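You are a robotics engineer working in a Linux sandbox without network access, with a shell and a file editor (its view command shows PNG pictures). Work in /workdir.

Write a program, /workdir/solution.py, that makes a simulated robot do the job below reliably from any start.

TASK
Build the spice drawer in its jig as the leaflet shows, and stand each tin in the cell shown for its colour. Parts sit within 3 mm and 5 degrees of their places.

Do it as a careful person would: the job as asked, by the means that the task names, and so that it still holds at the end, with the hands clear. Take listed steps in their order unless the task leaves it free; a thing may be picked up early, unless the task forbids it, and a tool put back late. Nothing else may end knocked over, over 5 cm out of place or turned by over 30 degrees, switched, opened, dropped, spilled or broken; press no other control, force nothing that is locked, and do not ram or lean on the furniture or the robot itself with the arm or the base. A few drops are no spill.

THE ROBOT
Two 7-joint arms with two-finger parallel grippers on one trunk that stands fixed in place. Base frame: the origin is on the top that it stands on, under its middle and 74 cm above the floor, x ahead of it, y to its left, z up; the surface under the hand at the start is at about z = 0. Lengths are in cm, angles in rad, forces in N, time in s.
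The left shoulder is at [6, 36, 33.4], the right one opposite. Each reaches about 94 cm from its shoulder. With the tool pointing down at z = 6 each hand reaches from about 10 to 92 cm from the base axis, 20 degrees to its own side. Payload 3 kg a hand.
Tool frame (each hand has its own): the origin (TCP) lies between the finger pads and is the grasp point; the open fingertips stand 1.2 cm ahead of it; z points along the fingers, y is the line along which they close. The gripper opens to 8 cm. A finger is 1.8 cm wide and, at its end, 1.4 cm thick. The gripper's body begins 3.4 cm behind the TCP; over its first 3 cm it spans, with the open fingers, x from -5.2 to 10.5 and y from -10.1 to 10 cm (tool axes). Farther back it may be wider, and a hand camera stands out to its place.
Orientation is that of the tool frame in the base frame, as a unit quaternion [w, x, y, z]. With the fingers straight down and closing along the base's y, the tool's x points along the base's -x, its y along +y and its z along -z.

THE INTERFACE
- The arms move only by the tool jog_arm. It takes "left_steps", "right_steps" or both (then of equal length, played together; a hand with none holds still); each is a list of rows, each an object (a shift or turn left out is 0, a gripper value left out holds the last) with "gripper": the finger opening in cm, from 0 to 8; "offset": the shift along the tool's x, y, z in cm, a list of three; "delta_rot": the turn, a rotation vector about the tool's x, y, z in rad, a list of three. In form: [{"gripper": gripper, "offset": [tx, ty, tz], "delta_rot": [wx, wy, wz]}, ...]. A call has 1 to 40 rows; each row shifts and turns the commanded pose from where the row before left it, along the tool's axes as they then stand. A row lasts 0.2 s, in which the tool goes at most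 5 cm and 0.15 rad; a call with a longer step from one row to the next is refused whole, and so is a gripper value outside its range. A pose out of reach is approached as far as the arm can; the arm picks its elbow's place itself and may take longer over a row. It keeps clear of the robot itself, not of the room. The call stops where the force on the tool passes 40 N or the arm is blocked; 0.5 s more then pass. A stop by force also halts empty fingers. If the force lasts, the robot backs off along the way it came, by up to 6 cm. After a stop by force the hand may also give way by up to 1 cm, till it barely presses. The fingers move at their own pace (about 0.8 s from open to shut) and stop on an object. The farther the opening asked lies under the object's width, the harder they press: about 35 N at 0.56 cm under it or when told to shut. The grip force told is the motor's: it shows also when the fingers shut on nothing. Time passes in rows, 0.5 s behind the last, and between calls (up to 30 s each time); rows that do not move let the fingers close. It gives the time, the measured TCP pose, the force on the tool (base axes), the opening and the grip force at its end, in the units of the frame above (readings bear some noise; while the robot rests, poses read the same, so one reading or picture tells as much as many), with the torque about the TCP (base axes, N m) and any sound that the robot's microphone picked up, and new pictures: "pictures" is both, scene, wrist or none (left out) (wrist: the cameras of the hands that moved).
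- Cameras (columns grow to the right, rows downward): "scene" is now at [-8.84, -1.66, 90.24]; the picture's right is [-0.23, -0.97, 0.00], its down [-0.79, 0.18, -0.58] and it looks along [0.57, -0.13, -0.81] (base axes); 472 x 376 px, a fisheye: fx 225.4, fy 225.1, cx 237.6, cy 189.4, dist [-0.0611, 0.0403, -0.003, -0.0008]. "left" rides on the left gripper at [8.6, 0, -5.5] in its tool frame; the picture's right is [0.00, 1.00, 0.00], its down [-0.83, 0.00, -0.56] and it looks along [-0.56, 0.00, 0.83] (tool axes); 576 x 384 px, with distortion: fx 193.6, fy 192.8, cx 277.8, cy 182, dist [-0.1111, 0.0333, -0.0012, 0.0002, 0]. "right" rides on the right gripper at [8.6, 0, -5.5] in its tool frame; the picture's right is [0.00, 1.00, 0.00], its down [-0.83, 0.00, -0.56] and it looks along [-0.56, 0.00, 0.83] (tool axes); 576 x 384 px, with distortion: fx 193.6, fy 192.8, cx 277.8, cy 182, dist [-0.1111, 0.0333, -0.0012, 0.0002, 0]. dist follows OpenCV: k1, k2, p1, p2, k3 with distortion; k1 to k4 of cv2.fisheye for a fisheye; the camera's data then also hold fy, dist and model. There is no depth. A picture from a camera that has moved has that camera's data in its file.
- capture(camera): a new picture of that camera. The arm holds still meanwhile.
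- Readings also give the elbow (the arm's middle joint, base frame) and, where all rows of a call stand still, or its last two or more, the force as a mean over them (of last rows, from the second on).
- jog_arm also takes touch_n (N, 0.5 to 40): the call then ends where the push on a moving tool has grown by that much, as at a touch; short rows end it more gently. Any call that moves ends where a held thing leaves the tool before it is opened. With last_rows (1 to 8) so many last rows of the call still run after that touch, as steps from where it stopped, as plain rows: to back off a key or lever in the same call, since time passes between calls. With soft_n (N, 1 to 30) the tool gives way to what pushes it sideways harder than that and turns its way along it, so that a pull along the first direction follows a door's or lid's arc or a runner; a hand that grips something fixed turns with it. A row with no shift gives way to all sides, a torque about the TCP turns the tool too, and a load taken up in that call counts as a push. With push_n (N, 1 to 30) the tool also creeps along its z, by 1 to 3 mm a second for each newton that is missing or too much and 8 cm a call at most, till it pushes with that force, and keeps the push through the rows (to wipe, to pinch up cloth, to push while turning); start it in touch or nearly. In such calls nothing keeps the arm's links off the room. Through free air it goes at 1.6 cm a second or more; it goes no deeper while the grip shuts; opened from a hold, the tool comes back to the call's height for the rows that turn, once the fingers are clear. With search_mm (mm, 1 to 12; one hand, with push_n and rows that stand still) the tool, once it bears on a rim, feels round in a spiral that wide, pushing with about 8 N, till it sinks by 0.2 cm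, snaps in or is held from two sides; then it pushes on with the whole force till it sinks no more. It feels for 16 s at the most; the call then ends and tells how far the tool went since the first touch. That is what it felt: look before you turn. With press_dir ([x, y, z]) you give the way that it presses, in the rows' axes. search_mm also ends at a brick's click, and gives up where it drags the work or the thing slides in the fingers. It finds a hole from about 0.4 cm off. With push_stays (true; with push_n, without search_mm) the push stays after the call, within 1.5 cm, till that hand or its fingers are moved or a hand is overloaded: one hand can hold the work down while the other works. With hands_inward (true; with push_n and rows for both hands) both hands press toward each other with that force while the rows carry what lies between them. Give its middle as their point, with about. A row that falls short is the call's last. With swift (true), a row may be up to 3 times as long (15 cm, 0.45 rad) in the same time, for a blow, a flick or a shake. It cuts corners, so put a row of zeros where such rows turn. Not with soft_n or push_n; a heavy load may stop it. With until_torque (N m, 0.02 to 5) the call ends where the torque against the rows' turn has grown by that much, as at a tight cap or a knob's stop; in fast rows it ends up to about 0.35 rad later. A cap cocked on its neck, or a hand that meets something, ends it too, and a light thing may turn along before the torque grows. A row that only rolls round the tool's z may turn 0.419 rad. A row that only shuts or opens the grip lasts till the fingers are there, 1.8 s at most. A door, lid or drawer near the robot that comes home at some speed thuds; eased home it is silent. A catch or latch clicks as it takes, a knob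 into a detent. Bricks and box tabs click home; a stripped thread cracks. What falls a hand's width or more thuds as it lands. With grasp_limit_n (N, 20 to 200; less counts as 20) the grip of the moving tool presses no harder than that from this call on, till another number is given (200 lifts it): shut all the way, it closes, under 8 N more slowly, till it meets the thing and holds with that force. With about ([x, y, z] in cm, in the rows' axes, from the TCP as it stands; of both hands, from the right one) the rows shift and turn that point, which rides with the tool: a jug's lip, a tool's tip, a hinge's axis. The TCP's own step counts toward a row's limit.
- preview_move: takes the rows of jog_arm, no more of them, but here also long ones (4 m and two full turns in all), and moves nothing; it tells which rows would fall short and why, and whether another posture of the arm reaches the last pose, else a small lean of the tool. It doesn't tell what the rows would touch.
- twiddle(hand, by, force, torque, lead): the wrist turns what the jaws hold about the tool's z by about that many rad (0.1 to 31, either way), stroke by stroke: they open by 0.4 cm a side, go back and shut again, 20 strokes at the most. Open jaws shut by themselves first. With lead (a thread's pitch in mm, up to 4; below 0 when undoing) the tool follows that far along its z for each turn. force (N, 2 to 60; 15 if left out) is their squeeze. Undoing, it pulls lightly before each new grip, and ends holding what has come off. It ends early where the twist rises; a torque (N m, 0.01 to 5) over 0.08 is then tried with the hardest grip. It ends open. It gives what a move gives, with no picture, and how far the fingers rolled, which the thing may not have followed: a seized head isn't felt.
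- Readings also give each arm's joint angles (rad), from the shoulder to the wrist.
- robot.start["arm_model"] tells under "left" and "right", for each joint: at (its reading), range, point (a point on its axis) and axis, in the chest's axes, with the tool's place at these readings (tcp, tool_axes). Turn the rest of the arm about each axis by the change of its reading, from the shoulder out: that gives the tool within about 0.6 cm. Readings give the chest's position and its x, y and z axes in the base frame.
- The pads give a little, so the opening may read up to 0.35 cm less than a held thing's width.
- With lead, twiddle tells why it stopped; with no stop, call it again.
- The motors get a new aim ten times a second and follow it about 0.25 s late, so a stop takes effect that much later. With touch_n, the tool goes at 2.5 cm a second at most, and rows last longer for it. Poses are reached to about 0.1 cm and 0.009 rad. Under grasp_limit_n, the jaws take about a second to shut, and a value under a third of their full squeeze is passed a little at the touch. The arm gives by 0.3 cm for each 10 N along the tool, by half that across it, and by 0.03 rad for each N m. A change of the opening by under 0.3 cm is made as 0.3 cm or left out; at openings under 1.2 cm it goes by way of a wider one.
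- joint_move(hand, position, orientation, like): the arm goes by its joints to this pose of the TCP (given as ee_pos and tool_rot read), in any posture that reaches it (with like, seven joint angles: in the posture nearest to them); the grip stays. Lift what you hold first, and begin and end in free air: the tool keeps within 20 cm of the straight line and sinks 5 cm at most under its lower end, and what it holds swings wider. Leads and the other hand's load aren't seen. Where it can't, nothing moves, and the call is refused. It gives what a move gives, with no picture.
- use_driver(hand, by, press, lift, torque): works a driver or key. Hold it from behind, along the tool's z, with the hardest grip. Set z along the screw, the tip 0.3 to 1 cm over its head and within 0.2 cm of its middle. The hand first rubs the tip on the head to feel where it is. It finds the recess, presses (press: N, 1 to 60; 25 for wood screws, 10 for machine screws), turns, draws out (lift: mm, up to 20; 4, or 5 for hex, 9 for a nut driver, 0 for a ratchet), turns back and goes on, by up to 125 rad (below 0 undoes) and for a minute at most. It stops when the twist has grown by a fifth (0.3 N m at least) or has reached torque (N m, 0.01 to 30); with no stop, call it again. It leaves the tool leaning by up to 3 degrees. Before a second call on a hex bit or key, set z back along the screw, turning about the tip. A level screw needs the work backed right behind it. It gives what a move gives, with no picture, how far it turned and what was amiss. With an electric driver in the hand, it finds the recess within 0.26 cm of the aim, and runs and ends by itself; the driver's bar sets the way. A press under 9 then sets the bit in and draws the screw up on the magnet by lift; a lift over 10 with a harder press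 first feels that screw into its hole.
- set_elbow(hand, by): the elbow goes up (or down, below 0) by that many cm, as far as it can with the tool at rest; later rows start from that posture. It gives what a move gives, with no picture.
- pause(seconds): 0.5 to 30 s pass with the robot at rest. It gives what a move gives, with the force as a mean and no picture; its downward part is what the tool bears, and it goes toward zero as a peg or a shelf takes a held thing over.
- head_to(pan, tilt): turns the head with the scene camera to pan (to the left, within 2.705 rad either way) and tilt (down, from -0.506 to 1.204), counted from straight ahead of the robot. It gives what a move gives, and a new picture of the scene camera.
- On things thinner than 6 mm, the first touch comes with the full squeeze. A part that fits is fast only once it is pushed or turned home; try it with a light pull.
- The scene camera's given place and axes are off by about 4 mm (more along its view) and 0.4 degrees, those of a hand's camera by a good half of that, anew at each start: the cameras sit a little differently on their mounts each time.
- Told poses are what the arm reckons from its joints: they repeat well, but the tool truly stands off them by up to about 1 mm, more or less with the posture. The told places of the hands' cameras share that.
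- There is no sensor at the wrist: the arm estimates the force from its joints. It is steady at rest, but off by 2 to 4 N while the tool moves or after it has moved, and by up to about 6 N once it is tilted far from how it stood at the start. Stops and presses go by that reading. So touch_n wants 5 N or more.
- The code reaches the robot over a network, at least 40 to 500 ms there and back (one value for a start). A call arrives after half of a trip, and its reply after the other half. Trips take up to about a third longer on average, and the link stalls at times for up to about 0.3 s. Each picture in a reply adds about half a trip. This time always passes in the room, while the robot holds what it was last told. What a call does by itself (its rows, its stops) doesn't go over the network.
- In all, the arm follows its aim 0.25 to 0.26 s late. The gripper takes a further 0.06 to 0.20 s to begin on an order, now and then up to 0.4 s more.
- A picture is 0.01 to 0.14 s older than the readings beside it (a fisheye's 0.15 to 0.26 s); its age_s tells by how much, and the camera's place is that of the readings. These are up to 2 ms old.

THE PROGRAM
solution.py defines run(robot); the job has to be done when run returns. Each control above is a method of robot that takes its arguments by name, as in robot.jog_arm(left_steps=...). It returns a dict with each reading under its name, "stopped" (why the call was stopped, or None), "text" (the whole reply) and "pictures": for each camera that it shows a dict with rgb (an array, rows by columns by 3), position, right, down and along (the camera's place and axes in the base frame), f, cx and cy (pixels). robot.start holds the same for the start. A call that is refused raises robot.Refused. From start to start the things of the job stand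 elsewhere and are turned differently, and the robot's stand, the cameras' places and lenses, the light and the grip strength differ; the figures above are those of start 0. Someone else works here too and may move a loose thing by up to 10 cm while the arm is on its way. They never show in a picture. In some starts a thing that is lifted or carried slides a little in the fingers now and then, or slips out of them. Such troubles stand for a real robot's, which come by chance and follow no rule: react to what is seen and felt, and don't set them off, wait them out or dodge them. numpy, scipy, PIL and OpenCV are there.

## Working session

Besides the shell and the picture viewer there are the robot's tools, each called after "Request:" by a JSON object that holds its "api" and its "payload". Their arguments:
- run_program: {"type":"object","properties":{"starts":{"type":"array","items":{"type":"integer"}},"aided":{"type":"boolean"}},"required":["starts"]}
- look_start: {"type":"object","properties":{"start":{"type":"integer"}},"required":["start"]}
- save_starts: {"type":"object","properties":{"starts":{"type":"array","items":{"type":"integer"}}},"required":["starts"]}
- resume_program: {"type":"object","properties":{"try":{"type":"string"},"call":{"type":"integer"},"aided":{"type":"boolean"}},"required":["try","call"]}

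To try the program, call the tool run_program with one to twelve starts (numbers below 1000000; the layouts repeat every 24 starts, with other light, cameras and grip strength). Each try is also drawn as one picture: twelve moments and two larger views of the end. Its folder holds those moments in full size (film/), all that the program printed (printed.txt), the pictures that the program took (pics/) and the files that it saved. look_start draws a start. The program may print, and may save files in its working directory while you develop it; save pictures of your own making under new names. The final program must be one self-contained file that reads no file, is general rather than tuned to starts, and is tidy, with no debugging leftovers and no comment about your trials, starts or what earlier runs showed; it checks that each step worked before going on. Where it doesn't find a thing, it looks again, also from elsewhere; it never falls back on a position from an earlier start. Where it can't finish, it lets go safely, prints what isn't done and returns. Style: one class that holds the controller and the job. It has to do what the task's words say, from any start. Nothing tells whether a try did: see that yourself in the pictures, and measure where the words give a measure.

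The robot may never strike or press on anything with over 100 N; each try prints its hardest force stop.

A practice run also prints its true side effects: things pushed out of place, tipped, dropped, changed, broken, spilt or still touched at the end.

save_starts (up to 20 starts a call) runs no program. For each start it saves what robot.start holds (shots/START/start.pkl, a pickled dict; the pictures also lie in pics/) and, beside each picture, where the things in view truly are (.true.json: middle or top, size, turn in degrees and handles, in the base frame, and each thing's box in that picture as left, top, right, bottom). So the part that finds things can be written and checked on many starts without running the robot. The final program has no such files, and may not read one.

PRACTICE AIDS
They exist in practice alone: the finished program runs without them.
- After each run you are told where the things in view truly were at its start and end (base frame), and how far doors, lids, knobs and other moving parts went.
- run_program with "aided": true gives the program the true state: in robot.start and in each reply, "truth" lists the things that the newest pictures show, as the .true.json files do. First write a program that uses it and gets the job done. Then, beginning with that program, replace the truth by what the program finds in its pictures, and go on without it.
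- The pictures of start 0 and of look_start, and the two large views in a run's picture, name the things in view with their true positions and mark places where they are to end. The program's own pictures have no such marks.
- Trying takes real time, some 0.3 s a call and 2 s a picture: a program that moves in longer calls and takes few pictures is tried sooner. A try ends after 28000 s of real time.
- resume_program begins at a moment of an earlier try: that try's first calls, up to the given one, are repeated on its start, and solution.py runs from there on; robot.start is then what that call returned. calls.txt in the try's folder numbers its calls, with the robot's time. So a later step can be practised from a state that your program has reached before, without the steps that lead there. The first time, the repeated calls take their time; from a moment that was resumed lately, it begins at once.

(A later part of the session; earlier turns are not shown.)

```bash
cd /workdir && cat src/a_head.py src/g_job.py
```

```text
"""Build the spice drawer in its jig and stand the tins in their cells. Lengths in cm, angles in rad."""
import re
from itertools import islice, product, takewhile
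from types import SimpleNamespace as Record

import cv2
import numpy as np
from scipy.ndimage import gaussian_filter, gaussian_filter1d, maximum_filter
from scipy.optimize import linear_sum_assignment
from scipy.spatial import cKDTree
from scipy.spatial.transform import Rotation


# ---------------------------------------------------------------- poses (4 x 4 matrices)

def pose(place=(0, 0, 0), turn=(0, 0, 0)):
    T = np.eye(4)
    T[:3, :3] = cv2.Rodrigues(np.array(turn, float))[0]
    T[:3, 3] = place
    return T


def inverse(T):
    S = np.eye(4)
    S[:3, :3] = T[:3, :3].T
    S[:3, 3] = -T[:3, :3].T @ T[:3, 3]
    return S


def carry(T, points):
    return np.asarray(points, float) @ T[:3, :3].T + T[:3, 3]


def turn_of(T):
    return Rotation.from_matrix(T[:3, :3]).as_rotvec()


def yaw_of(T):
    return float(np.arctan2(-T[0, 1], T[1, 1]))


def heading_of(T):
    return float(np.arctan2(T[1, 0], T[0, 0]))


def wrap(angle):
    return (angle + np.pi) % (2 * np.pi) - np.pi


def downward(place=(0, 0, 0), yaw=0.0, pitch=0.0, roll=0.0):
    """Tool pose with the fingers down. A positive pitch tips them away from the camera's side, a roll to the left."""
    return pose(place, (0, 0, yaw)) @ pose(turn=(roll, 0, 0)) @ pose(turn=(0, np.pi - pitch, 0))


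def shifted(T, by):
    return pose(by) @ T



# ---------------------------------------------------------------- the job

SEATED = (0.04, 0.04, 0.02, 0.004, 0.001, 0.002)
RACKED = (0.3, 0.1, 0.03, 0.02, 0, 0.003)
HELD = (0.12, 0.01, 0.1, 0.001, 0.002, 0.001)
NUDGES = [(0, 0), (0, 0), (0.08, 0), (-0.08, 0), (0, 0.08), (0, -0.08)]
ROOMY, TIGHT = Record(slack=1.8, gap=0.5), Record(slack=0.8, gap=0.1)
HANDOVER = downward((37.5, 5, 29), 1.9, np.pi / 2)
LOOKOUTS = [(0, 0), (-6, 5), (0, -20), (0, 20), (-18, 0), (14, 0), (-14, -30), (10, -38)]
MOST_STEPS = 20


class Job:
    """The controller and the job. A step that goes wrong raises RuntimeError, and leaves noted what is where."""

    def __init__(self, robot):
        self.robot, self.now = robot, robot.start
        self.left, self.right = self.hands = [make_hand(robot.start, name) for name in ('left', 'right')]
        self.jig, self.page, self.discs, self.fixtures = None, None, None, []
        self.boards = make_boards()
        self.tins = [make_tin(f'tin for cell {k + 1}', cell) for k, cell in enumerate(CELLS)]

    # ------------------------------------------------------------ what is where

    def tool(self, hand):
        w, *axis = self.now[hand.name + '_tool_rot']
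        return pose(self.now[hand.name + '_ee_pos'], Rotation.from_quat([*axis, w]).as_rotvec())

    def width(self, hand):
        return self.now[hand.name + '_width']

    def joints(self, hand):
        return self.now[hand.name + '_joint angles']

    def holder(self, thing):
        return next((hand for hand in self.hands if hand.load is thing), None)

    def pose_of(self, thing):
        hand = self.holder(thing)
        return self.tool(hand) @ relative(thing.frame) if hand else world(thing.frame)

    def put(self, thing, frame, hand=None):
        """Note where a thing is now: in the room, or in that hand."""
        if self.holder(thing):
            self.holder(thing).load = None
        if hand:
            hand.load = thing
        thing.frame = frame

    def lose(self, thing, why):
        thing.lost, thing.done, thing.astray = self.pose_of(thing), False, True
        self.put(thing, None)
        raise RuntimeError(f'the {thing.name} {why}')

    def scenery(self, *spared):
        """The frames of all that is known to stand about."""
        spared += (self.left.load, self.right.load)
        frames = [thing.frame for thing in self.boards + self.tins if not any(thing is other for other in spared)]
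        return [frame for frame in [self.jig, self.page, *self.fixtures, *frames] if frame]

    def built(self):
        return [self.jig] + [board.frame for board in self.boards if board.done]

    def obstacles(self, *spared, spacing=1.5):
        """Points on the robot's trunk and on the scenery; the leaflet gets a wider berth."""
        clouds = [surface(np.reshape(MAST, (-1, 3, 2))), column((0, 0, 0), (-4, 0, 40), 4)]
        clouds += [column((6, y, 0), (6, y, 33), 7) for y in (-36, 36)]
        for frame in self.scenery(*spared):
            blocks = frame.shape.blocks + np.multiply((-0.6, 0.6), spacing * (frame is self.page))
            clouds.append(carry(world(frame), TIN_SURFACE if frame.shape is TIN else surface(blocks, spacing)))
        return np.concatenate(clouds)

    def room(self, hand):
        """The boxes that a hand and its load fill."""
        room = hand_room(self.width(hand))
        if hand.load:
            (start, end), ys, zs = bounds(surface(hand.load.shape.blocks, 99))
            cuts = np.linspace(start, end, int((end - start) / 6) + 2)
            room = np.r_[room, [bounds(carry(relative(hand.load.frame), grid(xs, ys, zs))) for xs in zip(cuts, cuts[1:])]]
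        return room

    # ------------------------------------------------------------ moving

    def jog(self, hand, rows, **options):
        """Play the rows as far as the arm reaches. Tells whether nothing stopped it."""
        hand.parked = False
        for first in range(0, len(rows), 40):
            self.now = self.robot.jog_arm(**{hand.name + '_steps': rows[first:first + 40]}, **options)
            for each in self.hands:
                if each.load and (self.width(each) < 0.3 or each is hand and 'left the tool' in str(self.now['stopped'])):
                    self.lose(each.load, 'has slipped out of the fingers')
            if self.now['stopped'] or 'out of reach' in self.now['text']:
                break
        return not self.now['stopped']

    def move(self, hand, *poses, step=4.5, **options):
        return self.jog(hand, rows_through([self.tool(hand), *poses], step), **options)

    def slide(self, hand, by, step=2.0, **options):
        return self.move(hand, shifted(self.tool(hand), by), step=step, **options)

    def to_height(self, hand, z, step=2.0, **options):
        return self.slide(hand, (0, 0, z - self.tool(hand)[2, 3]), step, **options)

    def grip(self, hand, opening):
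        self.jog(hand, [{'gripper': float(min(opening, 8))}])
        return self.width(hand)

    def release(self, hand, opening, lift=5):
        self.grip(hand, opening)
        self.move(hand, raised(self.tool(hand), lift), step=1.5)

    def let_go(self, hand):
        """Lower what a hand holds till it rests on something, and leave it there."""
        self.to_height(hand, 2, 0.3, touch_n=8)
        hand.load.lost = self.pose_of(hand.load)
        self.put(hand.load, None)
        self.release(hand, self.width(hand) + 1.5, 8)

    def can_follow(self, hand, poses, slack):
        """Whether the arm reaches the last of these poses, misses no more than a few high ones by that slack, and
        keeps its wrist off the leaflet and the drawer."""
        poses = [self.tool(hand)] + poses[::-(len(poses) // 41 + 1)][::-1]
        for frame, blocks, berth in ((self.page, PAGE.blocks, 14), (self.jig, FULL_DRAWER.blocks, 12.5)):
            gaps = [gap_to(carry(T, [WRIST]), blocks, world(frame)) if frame else berth for T in poses]
            if min(gaps) < min(berth, gaps[0] - 0.5):
                return False
        try:
            text = self.robot.preview_move(**{hand.name + '_steps': rows_through(poses, 400, 7)})['text']
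        except self.robot.Refused:
            return False
        miss = re.search(r'fall short: row ([\d, ]+).*?short by ([\d.]+) cm', text)
        if miss and float(miss[2]) < slack:
            rows = [int(row) for row in miss[1].split(',')]
            return len(rows) < 2.5 * slack and all(poses[row][2, 3] > 13 for row in rows) and rows[-1] < len(poses) - 2
        return 'fall short' not in text

    def other(self, hand):
        return self.right if hand is self.left else self.left

    def leads(self, hand, room, cloud):
        """How a way may begin: at once; from an awkward pose by going back the way that the hand came; and where the
        hand cannot rise, by levelling it or by a step outward."""
        tool = self.tool(hand)
        yield []
        if strain(hand, tool) > 0.4 or abs(self.joints(hand)[4]) > 1.6:
            back = list(takewhile(lambda T: clearance(cloud, room, T) > 0.1, hand.trail[::-1]))
            yield from (back[:len(back) * k // 3] for k in (1, 2) if len(back) > 5)
        if tool[2, 3] < 14 and not self.can_follow(hand, [shifted(tool, (0, 0, z)) for z in (3, 6, 9)], 1):
            stop = polar(hand, tool)
            steps = [from_polar(hand, *stop + by) for by in ((0, 0, 1, 0, 0, -stop[5]), (3, 0, 4, 0, 0, 0))]
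            yield from ([T] for T in steps if clearance(cloud, room, T) > 0.1)

    def way_to(self, hand, goal, height=CRUISE, tries=12, then=(), slack=1.2):
        """A clear way to the goal that the arm can follow, and from which it can go on to more poses. Or None."""
        room, cloud, other = self.room(hand), self.obstacles(), self.other(hand)
        if other.load:
            cloud = np.r_[cloud, carry(self.tool(other), surface(self.room(other)))]
        for lead in self.leads(hand, room, cloud):
            for way in islice(ways(hand, lead[-1] if lead else self.tool(hand), goal, room, cloud, height), tries):
                if self.can_follow(hand, [*lead, *way, *then], slack):
                    hand.stuck = False
                    return lead + way
        hand.stuck = True
        return None

    def make_room_for(self, hand):
        other = self.other(hand)
        if self.jig and not other.parked and not other.load:
            self.park(other)

    def pursue(self, hand, way):
        """Go along a way; where the arm falls short of a pose, on with the next ones. Tells whether it got there."""
        hand.trail, rest = [], way
        while rest:
            if not self.move(hand, *rest):
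                raise RuntimeError(f'the {hand.name} arm was stopped on its way')
            misses = np.array([apart(self.tool(hand), T) for T in rest]) / (0.3, 0.02)
            arrived = misses[-1].max() < 1 or len(rest) == 1
            rest = [] if arrived else rest[misses.sum(1).argmin() + 2:] or rest[-1:]
        hand.trail = way
        return misses[-1].max() < 1.8

    def follow(self, hand, way):
        if not way:
            raise RuntimeError(f'the {hand.name} hand finds no way')
        if not self.pursue(hand, way):
            raise RuntimeError(f'the {hand.name} hand does not get to its goal')

    def travel(self, hand, goal, height=CRUISE):
        self.make_room_for(hand)
        self.follow(hand, self.way_to(hand, goal, height))

    def unwind(self, hand, goal):
        """Raise a hand well over everything, if need be with its wrist straightened, and bring it to a goal by the
        arm's joints, in its first posture."""
        room, cloud = self.room(hand), self.obstacles()
        self.move(hand, *next(ways(hand, self.tool(hand), goal, room, cloud, goal[2, 3]), []))
        stop = polar(hand, self.tool(hand))
        if stop[2] < 25:
            rise = sweep(hand, [stop, np.r_[stop[:2], 30, 0, 1.0, 0]])
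            self.move(hand, *takewhile(lambda T: clearance(cloud, room, T) > 0.5, rise))
        if self.tool(hand)[2, 3] < 25:
            raise RuntimeError(f'the {hand.name} hand cannot get away')
        turn = np.roll(Rotation.from_matrix(goal[:3, :3]).as_quat(), 1)
        self.now = self.robot.joint_move(hand=hand.name, position=goal[:3, 3].tolist(), orientation=turn.tolist(),
                                         like=hand.posture)
        hand.trail = []
        if self.now['stopped']:
            raise RuntimeError(f'the {hand.name} arm was stopped on its way')

    def park(self, hand):
        """Move a hand out to its own side, with the upper arm untwisted."""
        if hand.parked:
            return
        goal, height = downward((30, 62 * hand.side, 35), 0.5 * hand.side), CRUISE if self.page else 33
        way = self.way_to(hand, goal, height) or self.way_to(hand, goal, height, slack=8)
        arrived = way and self.pursue(hand, way)
        if not arrived or abs(self.joints(hand)[0] - self.joints(hand)[2]) > 1.6:
            self.unwind(hand, shifted(goal, (0, 0, 7)))
        hand.parked = True

    def approach(self, hand, thing, grip, opening):
        """Bring the open hand over a grip that wasn't tried on the thing yet. Tells whether it got there."""
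        if any(each is hand and np.all(np.less(apart(grip, T), (0.5, 0.1))) for each, T in thing.tried):
            return False
        thing.tried.append((hand, grip))
        self.make_room_for(hand)
        way = self.way_to(hand, raised(grip, 5), tries=2, then=[grip])
        if way:
            self.grip(hand, opening)
            self.follow(hand, way)
        return bool(way)

    def clasp(self, hand, thing, grip, width, before=None):
        """Feel down into a grip and shut the fingers; gives the pose in which they shut. A thing that sits cocked in
        them is eased off its support. If they don't find the thing there, back off; it is lost."""
        opening, start = self.width(hand), self.tool(hand)
        before = raised(grip, 2.3) if before is None else before
        if self.move(hand, before, step=0.5, touch_n=10):
            self.move(hand, grip, step=0.5, touch_n=10)
        if apart(self.tool(hand), grip)[0] < 0.4:
            excess, shut = self.grip(hand, 0) - width, self.tool(hand)
            if 0.15 < excess < 1.2 and self.now[hand.name + '_wrist_force'][2] > 7:
                self.slide(hand, (0, 0, 1.2), 0.2)
            if abs(self.width(hand) - width) < 0.35 and apart(shut, grip)[0] < 0.7:
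                return shut
        self.grip(hand, opening)
        self.move(hand, shifted(self.tool(hand), (before - grip)[:3, 3]), start, step=1)
        if self.holder(thing):
            raise RuntimeError(f'the {hand.name} hand does not get hold of the {thing.name}')
        return self.lose(thing, 'is not between the fingers')

    def take(self, hand, thing, grip, width, held, before=None):
        """Clasp a thing that is to sit in the hand like that, and note how it does."""
        short = (inverse(self.clasp(hand, thing, grip, width, before)) @ grip)[:3, 3] * (1, 0, 1)
        self.put(thing, make_frame(shifted(held, short), shape=thing.shape), hand)

    def shove(self, thing, hands, stroke, cloud):
        """Move a thing aside by a stroke of shut fingers, if one of these hands has room for it. It is lost then."""
        for hand, first in islice(pokes(hands, stroke, cloud), 6):
            if self.approach(hand, thing, first, 0):
                self.move(hand, raised(first, 1.5), step=0.5, touch_n=10)
                if not self.move(hand, raised(first, -0.8 * stroke.on_top), step=0.12, touch_n=8) and stroke.on_top:
                    self.slide(hand, (0, 0, -0.2))
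                end = shifted(self.tool(hand), stroke.by)
                any(self.move(hand, end, step=0.3, touch_n=14) for _ in range(3))
                self.slide(hand, (0, 0, 0.3) - 0.3 * stroke.by / np.linalg.norm(stroke.by))
                self.slide(hand, (0, 0, 5), 1)
                self.lose(thing, 'has been moved aside')

    # ------------------------------------------------------------ looking

    def look(self, hand, error=ARM_JITTER):
        picture = self.robot.capture(camera=hand.name)['pictures'][hand.name]
        tool = make_frame(told_pose(picture) @ inverse(hand.told), play=make_play(error),
                          shape=gripper_shape(max(self.width(hand), 0.1)))
        return make_view(picture, make_frame(hand.mount.local, tool, hand.mount.play), tool)

    def look_from(self, hand, goal, height=CRUISE):
        self.travel(hand, goal, height)
        return self.look(hand, ARM_ERROR)

    def look_around(self, point):
        """Views down on a place from four sides, by the hand that gets there more easily."""
        def goals(hand):
            radius, bearing = polar(hand, pose(point))[:2]
            radius = radius.clip(29, 62)
            return [from_polar(hand, radius + out, bearing + across / radius, 21, -across / 40, pitch)
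                    for out, across, pitch in ((1.8, -11, -0.1), (1.8, 4, -0.1), (11, 11, -0.6), (11, -4, -0.6))]

        hand = min(self.hands, key=lambda h: sum(strain(h, T) for T in goals(h)) + 0.3 * h.parked
                   + abs(polar(h, pose(point))[0] - 45) / 20)
        self.make_room_for(hand)
        self.grip(hand, 0)
        views = []
        for goal in goals(hand):
            options = (self.way_to(hand, shifted(goal, by), 21, 3) for by in ((0, 0, 0), (-3, 0, 7), (-9, 0, 2)))
            if way := next(filter(None, options), None):
                self.follow(hand, way)
                views.append(self.look(hand, ARM_ERROR))
        return views

    def stage(self, views, bodies, tin_shape=TIN):
        """Have the views match these bodies; the rest of the scenery only hides them."""
        screens = [frame for frame in self.scenery() if not any(frame is body for body in bodies)]
        for view in views:
            view.bodies = [facing(view, body, tin_shape) if body.shape is TIN else body for body in bodies]
            view.screens = screens + ([view.tool] if view.tool else [])

    def at_jig(self, x, y, z, yaw=0.0, pitch=0.0):
        return downward((*carry(world(self.jig), (x, y, 0))[:2], z), yaw_of(world(self.jig)) + yaw, pitch)

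    def miss_tins(self, views, point):
        """Note as lost the loose tins around a point that no longer show where they were."""
        for tin in self.tins:
            if tin.frame and not (tin.done or self.holder(tin)) and np.linalg.norm(world(tin.frame)[:2, 3] - point) < 16:
                self.stage(views, [tin.frame])
                if match_tin(views, tin, world(tin.frame) @ middle_of(tin))[0] < 0.25:
                    tin.lost, tin.frame = world(tin.frame), None

    def match_around(self, thing, point):
        """The likeliest pose of a lost thing around a point on the table, and how sure it is."""
        views, front = self.look_around((*point, 0)), make_frame(pose(), self.jig, shape=FRONT)
        if len(views) < 2:
            return thing.lost, 0.0
        self.miss_tins(views, point)
        self.stage(views, [])
        for view in views:
            view.screens = [front, make_frame(pose(), shape=TRUNK)] + view.screens
        wooden = [front] + [board.frame for board in self.boards if board.frame]
        homes = [] if thing.shape is TIN else [thing.lane, world(self.jig) @ thing.seated]
        return best_match(views, thing, np.r_[point, 3], wooden, homes)

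    def locate(self, thing):
        """Look for a lost thing where it was lost, and then farther off. A far or doubtful find gets a closer look."""
        matches = []
        for offset in LOOKOUTS:
            point = thing.lost[:2, 3] + offset
            T, merit = self.match_around(thing, point)
            middle = (T @ middle_of(thing))[:2, 3]
            if merit > LIKELY and np.linalg.norm(middle - point) > (9 if merit > SURE else 3):
                closer, again = self.match_around(thing, middle)
                agrees = np.linalg.norm((closer @ middle_of(thing))[:2, 3] - middle) < 2
                if again > (min(SURE, merit) if agrees else 0):
                    T, merit = closer, again
            matches.append((T, merit))
            if merit > SURE:
                break
        else:
            thing.steps += MOST_STEPS // 3
        T, merit = max(matches, key=lambda match: match[1])
        if merit < FAIR:
            raise RuntimeError(f'the {thing.name} is not found')
        self.put(thing, make_frame(tidied(T) if thing.shape is TIN else T, shape=thing.shape))

    # ------------------------------------------------------------ the survey

    def overview(self, aside):
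        """Views of the whole table: by the head, with both arms out of its way, and by the hands from high up."""
        self.park(self.right)
        self.park(self.left)
        picture = self.robot.capture(camera='scene')['pictures']['scene']
        views = [make_view(picture, make_frame(told_pose(picture), play=make_play((0.4, 0.4, 0.5, 0.005, 0.005, 0.005))))]
        for hand, places in ((self.right, [(38, -48), (56, -42), (54, -12), (33, -15)]), (self.left, [(33, 10)])):
            self.park(self.other(hand))
            self.grip(hand, 0)
            views += [self.look_from(hand, downward((x - abs(aside) / 3, y + aside, 33), 0, -0.44), 33) for x, y in places]
        return views

    def find_jig(self, views):
        jig = make_frame(pose((30, 5, 0)), play=make_play((1, 1, 0, 0, 0, 0.05)), shape=DRAWER)
        views = [views[0], *views[-2:]]
        self.jig, self.page, self.fixtures = None, None, []
        for board in self.boards:
            board.frame = None
        self.stage(views, [jig])
        search(views, jig, grid(span(14, 0.6), span(35, 0.6), [0], [0], [0], span(0.18, 0.06)), 1.6)
        search(views[1:], jig, grid(span(2, 0.25), span(2, 0.25), [0], [0], [0], span(0.06, 0.02)))
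        fit(views[1:], [jig.play])
        if found_share(jig) < 0.45:
            raise RuntimeError('the jig is not found')
        rebase(jig)
        self.jig, self.fixtures = jig, [make_frame(pose(), jig, shape=shape) for shape in (RACK, FITTINGS)]
        for board in self.boards:
            self.rack(board, board.racked[0, 3])

    def find_leaflet(self, views):
        foot = make_frame(world(self.jig) @ pose((25, 0, 0)), play=make_play((1, 1, 0, 0, 0, 0.05)))
        self.page = make_frame(pose(turn=(0, PAGE_LEAN, 0)), foot, make_play((0, 0, 0.3, 0, 0.02, 0)), PAGE)
        self.stage(views, [self.page])
        search(views, self.page, grid(span(6, 0.5), span(6, 0.5), [0], [0], [0], span(0.15, 0.025)), 2, foot)
        fit(views, [foot.play, self.page.play], (8, 6, 4, 3, 2))
        if found_share(self.page) < 0.4:
            raise RuntimeError('the leaflet is not found')

    def read_leaflet(self, views):
        foot = self.page.parent
        close = self.look_from(self.left, downward(carry(world(foot), (-6, -11, 15)), yaw_of(world(foot)), 0.26))
        self.stage(views + [close], [self.page])
        fit(views + [close], [foot.play, self.page.play])
        self.discs = disc_colours(close, self.page)

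    def calibrate(self, views):
        """Find how the cameras sit on their mounts from how the drawer looks from several sides."""
        close = []
        for hand, places in ((self.right, [(10, -14, 14, 0.3), (9, -6, 14, 1.57), (12, -8, 20, 0.9, -0.17)]),
                             (self.left, [(10, -14, 14), (9, -2, 14, 0.87), (14, 0, 22, 0, -0.17), (9, 6, 14, -1.57)])):
            self.grip(hand, 8)
            goals = [self.at_jig(*place) for place in places]
            close += [self.look_from(hand, goal) for goal in goals if strain(hand, goal) < 0.9]
        wrists = views[1:] + close
        self.stage(views + close, [self.jig])
        for view in close:
            rebase(self.jig)
            supposed = self.jig.local
            search([view], self.jig, grid(span(0.7, 0.1), span(0.7, 0.1), span(0.4, 0.1), [0], [0], [0]), 1.0)
            view.tool.play.off[:3] = (supposed - self.jig.local)[:3, 3] @ view.tool.local[:3, :3]
            self.jig.local = supposed
        mounts = [self.left.mount, self.right.mount]
        fit(wrists, [frame.play for frame in [self.jig] + mounts + [view.tool for view in wrists]], (4, 3, 3, 2))
        if found_share(self.jig) < 0.5:
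            raise RuntimeError('the drawer does not look as it should')
        fit(views[:1], [views[0].camera.play])
        rebase(self.jig, (0.15, 0.15, 0.07, 0.002, 0.002, 0.004))
        for hand in self.hands:
            hand.mount = make_frame(relative(hand.mount), play=make_play((0.08, 0.04, 0.04, 0.0015, 0.0015, 0.0015)))

    def find_tins(self, views):
        """Find the tins, and tell by their colours which is which."""
        self.stage(views, [])
        feet, scores = tin_map(views, np.arange(-6, 76, 0.4), np.arange(-68, 40, 0.4))
        for frame, taken in ((self.jig, [(-4, 22, -19, 19, -1, 1), (-8, 23, 19, 46, -1, 1)]),
                             (self.page.parent, [(-1, 18, -22, 22, -1, 1)]),
                             (make_frame(pose()), [(-9, 8, -7, 7, -1, 1)] + mirrored((-9, 13, 27, 45, -1, 1)))):
            scores[within(carry(inverse(world(frame)), feet), np.reshape(taken, (-1, 3, 2)))] = 0
        guesses = peaks(feet, scores, len(self.tins) + 2)
        frames = [make_frame(pose(foot), play=make_play((0.5, 0.5, 0, 0, 0, 0)), shape=TIN) for foot, _ in guesses]
        self.stage(views[1:], frames)
        fit(views[1:], [frame.play for frame in frames])
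        merits = [score + found_share(*[v.bodies[k] for v in views[1:]]) / 2 for k, (_, score) in enumerate(guesses)]
        frames = [frames[k] for k in np.argsort(merits)[::-1][:len(self.tins)] if merits[k] > 0.55]
        if len(frames) < len(self.tins):
            raise RuntimeError('not all tins are found')
        self.stage(views, frames)
        seen, shown = tints([[tin_colour(view, frame) for frame in frames] for view in views]), tints([self.discs])
        if np.isnan(seen).any():
            raise RuntimeError('not all tins show their colour')
        for tin, choice in zip(self.tins, linear_sum_assignment(((shown[:, None] - seen) ** 2).sum(-1))[1]):
            tin.frame = frames[choice]
            for view in views[1:]:
                note_colours(view, tin)

    def survey(self, aside):
        views = self.overview(aside)
        self.find_jig(views)
        self.find_leaflet(views)
        self.calibrate(views)
        self.read_leaflet(views)
        self.find_tins(views)
```

```bash
cd /workdir && cp -r src tmp/src_ctx14 && ./mk.sh dev/spy.py && wc -l solution.py && cat src/i_tins.py && cat dev/spy.py
```

```text
2229 solution.py
    # ------------------------------------------------------------ tins

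    def cell_of(self, tin):
        return carry(world(self.jig), (*tin.cell, FLOOR))

    def rests(self, hand, hold, spot, cloud, most):
        """The poses in which the hand has room to set a tin down on that spot."""
        room = TIGHT if spot[2] > FLOOR / 2 else ROOMY
        return grips_about(hand, pose(spot), hold.rest, cloud, hold.width + room.slack, room.gap, most)

    def tin_grips(self, tin, T, *spared):
        """The hands, holds, grips and openings that have room at a tin as T; first those that do in its cell too."""
        cloud = self.obstacles(tin, *spared, spacing=0.7)
        first = TIGHT if T[2, 3] > FLOOR / 2 else ROOMY
        plans = [(most, first, CAP_HOLDS, True) for most in (0.35, 0.6) if stands(T)]
        plans += [(most, room, holds, False) for most, kinds in product((0.6, 1.15), ((PASS_HOLDS, CAP_HOLDS), (LAY_HOLDS,)))
                  for room, holds in product((ROOMY, TIGHT), kinds)]
        for most, room, holds, direct in plans:
            for hold, hand in product(holds, sorted(self.hands[::-1], key=lambda hand: hand.parked)):
                if not direct or next(self.rests(hand, hold, self.cell_of(tin), cloud, most), None) is not None:
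                    opening = min(hold.width + room.slack, 8)
                    for grip in islice(grips_about(hand, T, hold.local, cloud, opening, room.gap, most), 6):
                        yield hand, hold, grip, opening

    def go_to_tin(self, tin):
        """Bring a hand over the tin. Gives hand and grip, or None."""
        for hand, tin.hold, grip, opening in self.tin_grips(tin, world(tin.frame)):
            if self.approach(hand, tin, grip, opening):
                return hand, grip
        return tin.tried.clear()

    def drag_tin(self, tin):
        """Draw a lying tin to where a hand can take it, or at least into the open, if that can be."""
        cloud = self.obstacles(tin, spacing=0.7)
        for stroke in sorted(tin_strokes(world(tin.frame), cloud), key=lambda s: not any(self.tin_grips(tin, s.result))):
            self.shove(tin, self.hands[::-1], stroke, cloud)

    def free_tin(self, tin):
        """Make room at a tin that no hand can take: move the loose tin that is most in the way, or draw it aside."""
        T = world(tin.frame)
        gaps = [(apart(world(t.frame), T)[0], t) for t in self.tins if t is not tin and t.frame and not t.done]
        near = [(len(list(islice(self.tin_grips(tin, T, t), 8))), -gap, t) for gap, t in gaps if gap < 16]
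        gain, _, blocker = max(near, key=lambda entry: entry[:2], default=(0, 0, None))
        if not gain and abs(T[2, 2]) < 0.3:
            self.drag_tin(tin)
        if not blocker:
            self.lose(tin, 'is where no hand can take it')
        self.move_tin(blocker, aside=True)

    def free_spots(self, tin):
        """Places on the table beside the jig from which an upright hand can take the tin on to its cell with ease."""
        def effort(hand, spot):
            return strain(hand, from_polar(hand, *polar(hand, pose(spot))[:2], 7))

        spots = carry(world(self.jig), grid(np.arange(-6, 30, 2), np.arange(-46, -23, 2), [0]))
        gaps = cKDTree(self.obstacles()[:, :2]).query(spots[:, :2])[0]
        hands = [hand for hand in self.hands if effort(hand, self.cell_of(tin)) < 0.7]
        efforts = np.array([min([1] + [effort(hand, spot) for hand in hands]) for spot in spots])
        return [spots[k] for k in np.argsort(20 * efforts - gaps.clip(0, 12)) if gaps[k] > 4.5 and efforts[k] < 0.4]

    def lies_handy(self, T, cloud):
        """Whether a tin that lies as T can be taken with ease in a hold by which it gets upright."""
        return any(True for hand, hold in product(self.hands, PASS_HOLDS + CAP_HOLDS)
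                   for _ in grips_about(hand, T, hold.local, cloud, hold.width + ROOMY.slack, 0.7, 0.3))

    def sight_tin(self, hand, tin, reach, built=()):
        """See exactly where a tin is that is thought to be under the hand. Gives how far off that was."""
        view, T = self.look(hand), world(tin.frame)
        place = make_frame(pose(T[:3, 3]), play=make_play((0.3, 0.3, 0.05, 0, 0, 0)))
        tin.frame, outline = make_frame(shifted(T, -T[:3, 3]), place, shape=TIN), NEAR_TIN if stands(T) else FALLEN_TIN
        self.stage([view], [tin.frame], outline)
        search([view], view.bodies[0], grid(span(reach, 0.1), span(reach, 0.1), [0], [0], [0], [0]), 1.0, place)
        self.stage([view], [tin.frame, *built], outline)
        fit([view], [frame.play for frame in (place, *built)], (3, 2))
        self.stage([view], [tin.frame], outline)
        if edge_merit([view]) < (0.15 if built else 0.3):
            tin.frame = make_frame(T, shape=TIN)
            self.lose(tin, 'is not where it was')
        if stands(T):
            note_colours(view, tin)
        return (world(tin.frame) - T)[:3, 3] * (1, 1, 0)

    def aim(self, hand, tin, grip):
        """Correct a grip by how the tin shows under the hand. A tin that lies on the table is followed while it rolls."""
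        T = world(tin.frame)
        if stands(T):
            return shifted(grip, self.sight_tin(hand, tin, 1.6))
        if (T @ middle_of(tin))[2, 3] > TIN_RADIUS + 0.4:
            return grip
        for _ in range(6):
            rolled = self.sight_tin(hand, tin, 2.2)
            grip = shifted(grip, rolled)
            if np.linalg.norm(rolled) < 0.2:
                return grip
            self.move(hand, raised(grip, 5), step=0.3, touch_n=10)
        return self.lose(tin, 'keeps rolling')

    def pass_tin(self, giver, tin):
        """Turn up the cap of a tin that is held by its body, and take it over by that with the other hand."""
        taker, hold, side = self.other(giver), CAP_HOLDS[0], giver.side
        upright, tipped = downward((42, 19 * side, 22), -1.7 * side), downward((38, -2 * side, 21), -1.7 * side, 1.05)
        self.travel(giver, upright)
        self.follow(giver, [tipped])
        grip = self.pose_of(tin) @ pose(turn=(0, 0, np.pi)) @ hold.local
        self.grip(taker, hold.width + 2.5)
        self.travel(taker, grip @ pose((0, 0, -5)), 30)
        self.take(taker, tin, grip, hold.width, inverse(hold.local), grip @ pose((0, 0, -2.3)))
        tin.hold = hold
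        self.grip(giver, 8)
        self.move(giver, tipped @ pose((0, 0, -9)), upright, step=3)
        return taker

    def carry_tin(self, hand, tin, spots):
        """Carry the held tin over the first of these spots at which its hold will do. Gives that spot."""
        def rests(spot, choosy):
            poses = self.rests(hand, tin.hold, spot, cloud, 0.4 if choosy and spot[2] < FLOOR / 2 else 0.9)
            return islice((T for T in poses if tin.hold.stands or not choosy or self.lies_handy(T @ tin.frame.local, cloud)), 3)

        self.make_room_for(hand)
        cloud = self.obstacles(spacing=0.7)
        for spot, rest in islice(((s, T) for choosy in (True, False) for s in spots for T in rests(s, choosy)), 24):
            if way := self.way_to(hand, shifted(rest, (0, 0, 6.5)), 16.5, 6, [rest]):
                self.follow(hand, way)
                return spot
        raise RuntimeError(f'the {tin.name} cannot be carried anywhere')

    def set_tin(self, hand, tin, spot):
        """Set the held tin down on the spot beneath it: its cell, or one on the table."""
        level, in_cell = self.tool(hand), spot[2] > FLOOR / 2
        if in_cell:
            view = self.look(hand)
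            self.stage([view], self.built())
            view.screens.append(make_frame(tin.frame.local, view.tool, shape=TIN))
            fit([view], [frame.play for frame in self.built()])
            spot = self.cell_of(tin)
        goal = shifted(level, spot - (level @ tin.frame.local @ tin.hold.local @ inverse(tin.hold.rest))[:3, 3])
        self.move(hand, shifted(goal, (0, 0, 6)), step=0.25)
        if self.move(hand, shifted(goal, (0, 0, 1.2)), step=0.5, touch_n=10):
            self.move(hand, shifted(goal, (0, 0, -0.9)), step=0.2, touch_n=7)
        if self.tool(hand)[2, 3] > goal[2, 3] + 1.5:
            self.move(hand, level, step=1)
            raise RuntimeError(f'the {tin.name} does not come down on its place')
        self.put(tin, make_frame(pose(spot) if tin.hold.stands else self.pose_of(tin), shape=TIN))
        tin.tried.clear()
        self.release(hand, tin.hold.width + (TIGHT if in_cell else ROOMY).slack)
        if not tin.hold.stands:
            self.lose(tin, 'lies on the table and may have rolled')

    def centre_tin(self, hand, tin):
        """See that the tin under the hand stands in the middle of its cell, and shift it there if not."""
        for limit in (0.14, 0.16, 0.19, 0.22, 0.25):
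            self.sight_tin(hand, tin, 0.5, self.built())
            foot = world(tin.frame)[:3, 3]
            miss = (self.cell_of(tin) - foot) * (1, 1, 0)
            tin.done = np.linalg.norm(miss) < limit
            if tin.done:
                return tin.tried.clear()
            grip = pose(foot, (0, 0, yaw_of(self.tool(hand)))) @ tin.hold.local
            self.take(hand, tin, grip, tin.hold.width, inverse(tin.hold.local))
            self.move(hand, *[shifted(self.tool(hand), miss * part + (0, 0, up)) for part, up in
                              ((0, 0.4), (1, 0.6), (1, -0.2))], step=0.15, touch_n=10)
            self.put(tin, make_frame(pose(self.cell_of(tin)), shape=TIN))
            self.release(hand, tin.hold.width + TIGHT.slack)
        raise RuntimeError(f'the {tin.name} does not stay in the middle of its cell')

    def move_tin(self, tin, aside=False):
        """Bring a tin one step on: into its cell or, if that can't be or isn't wanted yet, to a free spot."""
        hand, spots = self.holder(tin), self.free_spots(tin)
        if hand:
            spots = spots[tin.steps % 3 * 5:] or spots
        else:
            found, T = self.go_to_tin(tin), world(tin.frame)
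            if not found:
                return self.lose(tin, 'is where no hand can take it') if aside else self.free_tin(tin)
            hand, grip = found
            if stands(T) and np.linalg.norm(T[:3, 3] - self.cell_of(tin)) < 0.8:
                return self.centre_tin(hand, tin)
            self.take(hand, tin, self.aim(hand, tin, grip), tin.hold.width, inverse(tin.hold.local))
            if not stands(T):
                self.move(hand, raised(self.tool(hand), 5), step=0.6)
            if stands(T) or tin.hold.passes:
                spots = [self.cell_of(tin)][aside:] + spots
            if tin.hold.passes:
                hand = self.pass_tin(hand, tin)
        spot = self.carry_tin(hand, tin, spots)
        self.set_tin(hand, tin, spot)
        if spot[2] > FLOOR / 2:
            self.centre_tin(hand, tin)

    def inspect(self):
        """Look over the filled drawer. A tin that doesn't show in the middle of its cell isn't done."""
        views = self.look_around(carry(world(self.jig), (11, 0, 0)))
        frames = [make_frame(pose(self.cell_of(tin)), play=make_play((0.3, 0.3, 0, 0, 0, 0)), shape=TIN) for tin in self.tins]
        for tin, frame in zip(self.tins, frames):
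            self.put(tin, frame)
        self.stage(views, frames + self.built())
        fit(views, [frame.play for frame in frames + self.built() + [view.tool for view in views]], (5, 4, 3, 2))
        for k, tin in enumerate(self.tins):
            miss = (world(tin.frame)[:3, 3] - self.cell_of(tin))[:2]
            tin.done = np.linalg.norm(miss) < 0.22 and found_share(*[view.bodies[k] for view in views]) > 0.3

    # ------------------------------------------------------------ the whole

    def attempt(self, step, *arguments):
        """Take a step. Tells whether it went well, and prints why not."""
        try:
            step(*arguments)
        except (RuntimeError, self.robot.Refused) as trouble:
            print(f'Trouble: {trouble}.')
            return False
        return True

    def loosen_up(self):
        """Give a fresh start to a hand that was left turned, or that found no way from its posture."""
        self.unroll(self.right)
        for hand in self.hands:
            if hand.stuck:
                self.park(hand)

    def work(self):
        """Work on what is in hand or lost, else on the first thing that isn't done. Tells whether all get done."""
        things = self.boards + self.tins
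        while thing := next(iter([t for t in things if self.holder(t) or not t.frame] + [t for t in things if not t.done]), None):
            thing.steps += 1
            if thing.steps > MOST_STEPS:
                return False
            self.attempt(self.loosen_up)
            self.attempt(self.locate if not thing.frame else self.move_tin if thing.shape is TIN else self.mount_board, thing)
        return True

    def clear_away(self, hand):
        if hand.load:
            self.let_go(hand)
        self.park(hand)

    def run(self):
        if any(self.attempt(self.survey, aside) for aside in (0, 5, -4)) and self.work():
            self.attempt(self.inspect)
            self.work()
        for hand in sorted(self.hands, key=lambda hand: hand.parked):
            self.attempt(self.clear_away, hand)
        missing = [thing.name for thing in self.boards + self.tins if not thing.done]
        print('Not done: ' + ', '.join(missing) + '.' if missing else 'The drawer is built and filled.')


def run(robot):
    Job(robot).run()


# ---- development wrapper
import pickle, traceback, time as _time, sys as _sys
np.set_printoptions(precision=2, suppress=True, linewidth=200)
LAST = [0]
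_slip_of = slip_of
def slip_of(m, v):
    LAST[0] = _slip_of(m, v); return LAST[0]
MERIT = [0]
_edge_merit = edge_merit
def edge_merit(v):
    MERIT[0] = _edge_merit(v); return MERIT[0]
TROUBLES = []
def attempt(self, step, *a):
    try: step(*a)
    except (RuntimeError, self.robot.Refused) as e:
        print('#%d TROUBLE' % self.robot.n, e, 'merit %.2f' % MERIT[0]); TROUBLES.append('#%d %s' % (self.robot.n, str(e)[4:].replace('for cell ', '').replace('divider ', '')[:32])); return False
    return True
Job.attempt = attempt
class Spy:
    def __init__(s, robot):
        s.r = robot; s.start = robot.start; s.Refused = robot.Refused; s.log = []; s.n = 0; s.truth = None
    def __getattr__(s, name):
        def call(**kw):
            s.n += 1
            try: r = getattr(s.r, name)(**kw)
            except s.Refused as e:
                s.log.append((name, kw, str(e))); print('  REFUSED', name, e); raise
            s.log.append((name, kw, r))
            if 'truth' in r: s.truth = r['truth']
            if name == 'preview_move' and 'fall short' in r['text']: print('  #%d preview' % s.n, r['text'].split('(', 1)[1][:70])
            if r.get('stopped'):
                h = 'left' if 'left_steps' in kw else 'right'
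                print('  #%d STOP' % s.n, r['stopped'][:110], r.get(h + '_ee_pos'), r.get(h + '_wrist_force'))
            if 'sound' in r['text'] or 'heard' in r['text']: print('  #%d SOUND' % s.n, [l for l in r['text'].split('\n') if 'sound' in l or 'heard' in l])
            return r
        return call
def trace(job, spy):
    def wrap_(name, after):
        f = getattr(job, name)
        def g(*a, **k):
            r = f(*a, **k)
            try: after(r, *a, **k)
            except Exception: traceback.print_exc(file=_sys.stdout)
            return r
        setattr(job, name, g)
    def off(f): return np.r_[f.play.off[:3], 100 * f.play.off[3:]]
    def vec(T): return np.r_[T[:3, 3], 100 * turn_of(T)]
    def mnt(h): return vec(inverse(h.told) @ relative(h.mount))
    def truth(p):
        if not spy.truth: return ''
        t = min(spy.truth, key=lambda t: np.linalg.norm(np.array(t['centre'][:2]) - p[:2]))
        return 'T %s %s y%s t%s %s' % (t['name'][:7], t['centre'], t['yaw'], t['tilt'], t['foot_top_z'])
    H = {
     'survey': lambda r, a: print('#%d survey jig' % spy.n, world(job.jig)[:2, 3], '%.4f' % yaw_of(world(job.jig)), 'page', world(job.page.parent)[:2, 3], 'L', mnt(job.left), 'R', mnt(job.right), '\n   tins', *[world(t.frame)[:2, 3].round(1) for t in job.tins]),
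     'sight_racked': lambda r, b, *a: print('#%d ==' % spy.n, b.name, 'racked', world(b.frame)[:3, 3], off(b.frame), 'share %.2f' % found_share(b.frame), truth(world(b.frame)[:3, 3])),
     'sight_held': lambda r, h, V, B: print('  #%d held' % spy.n, len(V), off(h.load.frame)[[0, 2, 4]], 'mnt', off(h.mount)[:3], 'jig', off(job.jig), 'sh %.2f' % found_share(*B), 'tcp', job.tool(h)[:3, 3],
          *(['miss', vec(inverse(job.slot_pose(h.load)) @ world(V[-1].bodies[-1]))] if hasattr(h.load, 'seated') and B else [])),
     'sits_level': lambda r, b, v: None if r and not np.any(np.abs(LAST[0]) > (.11, .11, .015)) else print('     #%d slip %s' % (spy.n, r), LAST[0], 'tcp', job.tool(job.left)[:3, 3], '' if r else '!!'),
     'approach': lambda r, h, t, g, o: r and print('#%d PLAN' % spy.n, t.name, world(t.frame)[:3, 3], h.name, polar(h, g), 'open %.1f strain %.2f' % (o, strain(h, g)), len(t.tried)),
     'take': lambda r, h, t, g, w, held, *a: print('  #%d took' % spy.n, h.name, 'w', job.width(h), 'tool in thing', vec(inverse(t.frame.local))),
     'carry_tin': lambda r, h, t, S: print('  #%d over' % spy.n, r, polar(h, job.tool(h))),
     'sight_tin': lambda r, h, t, e, *a: print('  #%d tin' % spy.n, h.name, world(t.frame)[:3, 3], 'moved', r[:2], 'merit %.2f' % MERIT[0], 'inJ', carry(inverse(world(job.jig)), world(t.frame)[:3, 3])[:2] - t.cell if a else '', truth(world(t.frame)[:3, 3])),
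     'match_around': lambda r, t, p: print('#%d MATCH' % spy.n, t.name, p, 'merit %.2f' % r[1], (r[0] @ middle_of(t))[:3, 3], 'yaw %.0f tilt %.0f' % (np.degrees(yaw_of(r[0])), np.degrees(np.arccos(r[0][2, 2]))), truth((r[0] @ middle_of(t))[:3, 3])),
     'pass_right': lambda r, b: print('  #%d PASSED right' % spy.n, job.width(job.right), truth((job.pose_of(b) @ middle_of(b))[:3, 3])),
     'pass_left': lambda r, b: print('  #%d PASSED left' % spy.n, (job.pose_of(b) @ middle_of(b))[:3, 3], 'pitch %.1f' % np.degrees(job.pose_of(b)[2, 0]), truth((job.pose_of(b) @ middle_of(b))[:3, 3])),
     'pass_tin': lambda r, g, t: print('  #%d PASSED TIN to' % spy.n, r.name, job.width(r), truth(job.pose_of(t)[:3, 3])),
     'put_back': lambda r, b: print('  #%d PUT BACK' % spy.n, world(b.frame)[:3, 3], truth(world(b.frame)[:3, 3])),
     'inspect': lambda r: print('#%d INSPECT' % spy.n, *['%d:%.2f' % (t.done, np.linalg.norm((world(t.frame)[:3, 3] - job.cell_of(t))[:2])) for t in job.tins]),
     'insert': lambda r, b, n: print('  #%d INSERT' % spy.n, b.name, n, r),
     'enter': lambda r, b, e, n, V: print('  #%d ENTER' % spy.n, b.name, e, n, r, job.now['left_wrist_force']),
     'press_home': lambda r, b: print('  #%d seated' % spy.n, b.name, truth(world(b.frame)[:3, 3]), 't', job.now['time_s']),
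    }
    for k, v in H.items():
        if hasattr(job, k): wrap_(k, v)
def run(robot):
    import contextlib, io
    live = not isinstance(robot, Spy); spy = Spy(robot) if live else robot
    job = Job(spy); trace(job, spy); t0 = _time.process_time(); globals()['JOB'] = job
    out = open('trace.txt', 'w', buffering=1) if live else _sys.stdout
    last = ''
    with contextlib.redirect_stdout(out):
        try: globals().get('script', Job.run)(job)
        except Exception as e: traceback.print_exc(file=_sys.stdout); last = repr(e)
    print('END', sum(t.done for t in job.boards), sum(t.done for t in job.tins), 'cpu %.0f' % (_time.process_time() - t0), last, *TROUBLES[:12], sep='|')
    if live:
        for name, kw, r in spy.log:
            if isinstance(r, dict):
                for p in r.get('pictures', {}).values(): p['rgb'] = cv2.imencode('.png', p['rgb'])[1]
        pickle.dump((robot.start, spy.log), open('log.pkl', 'wb'))
```

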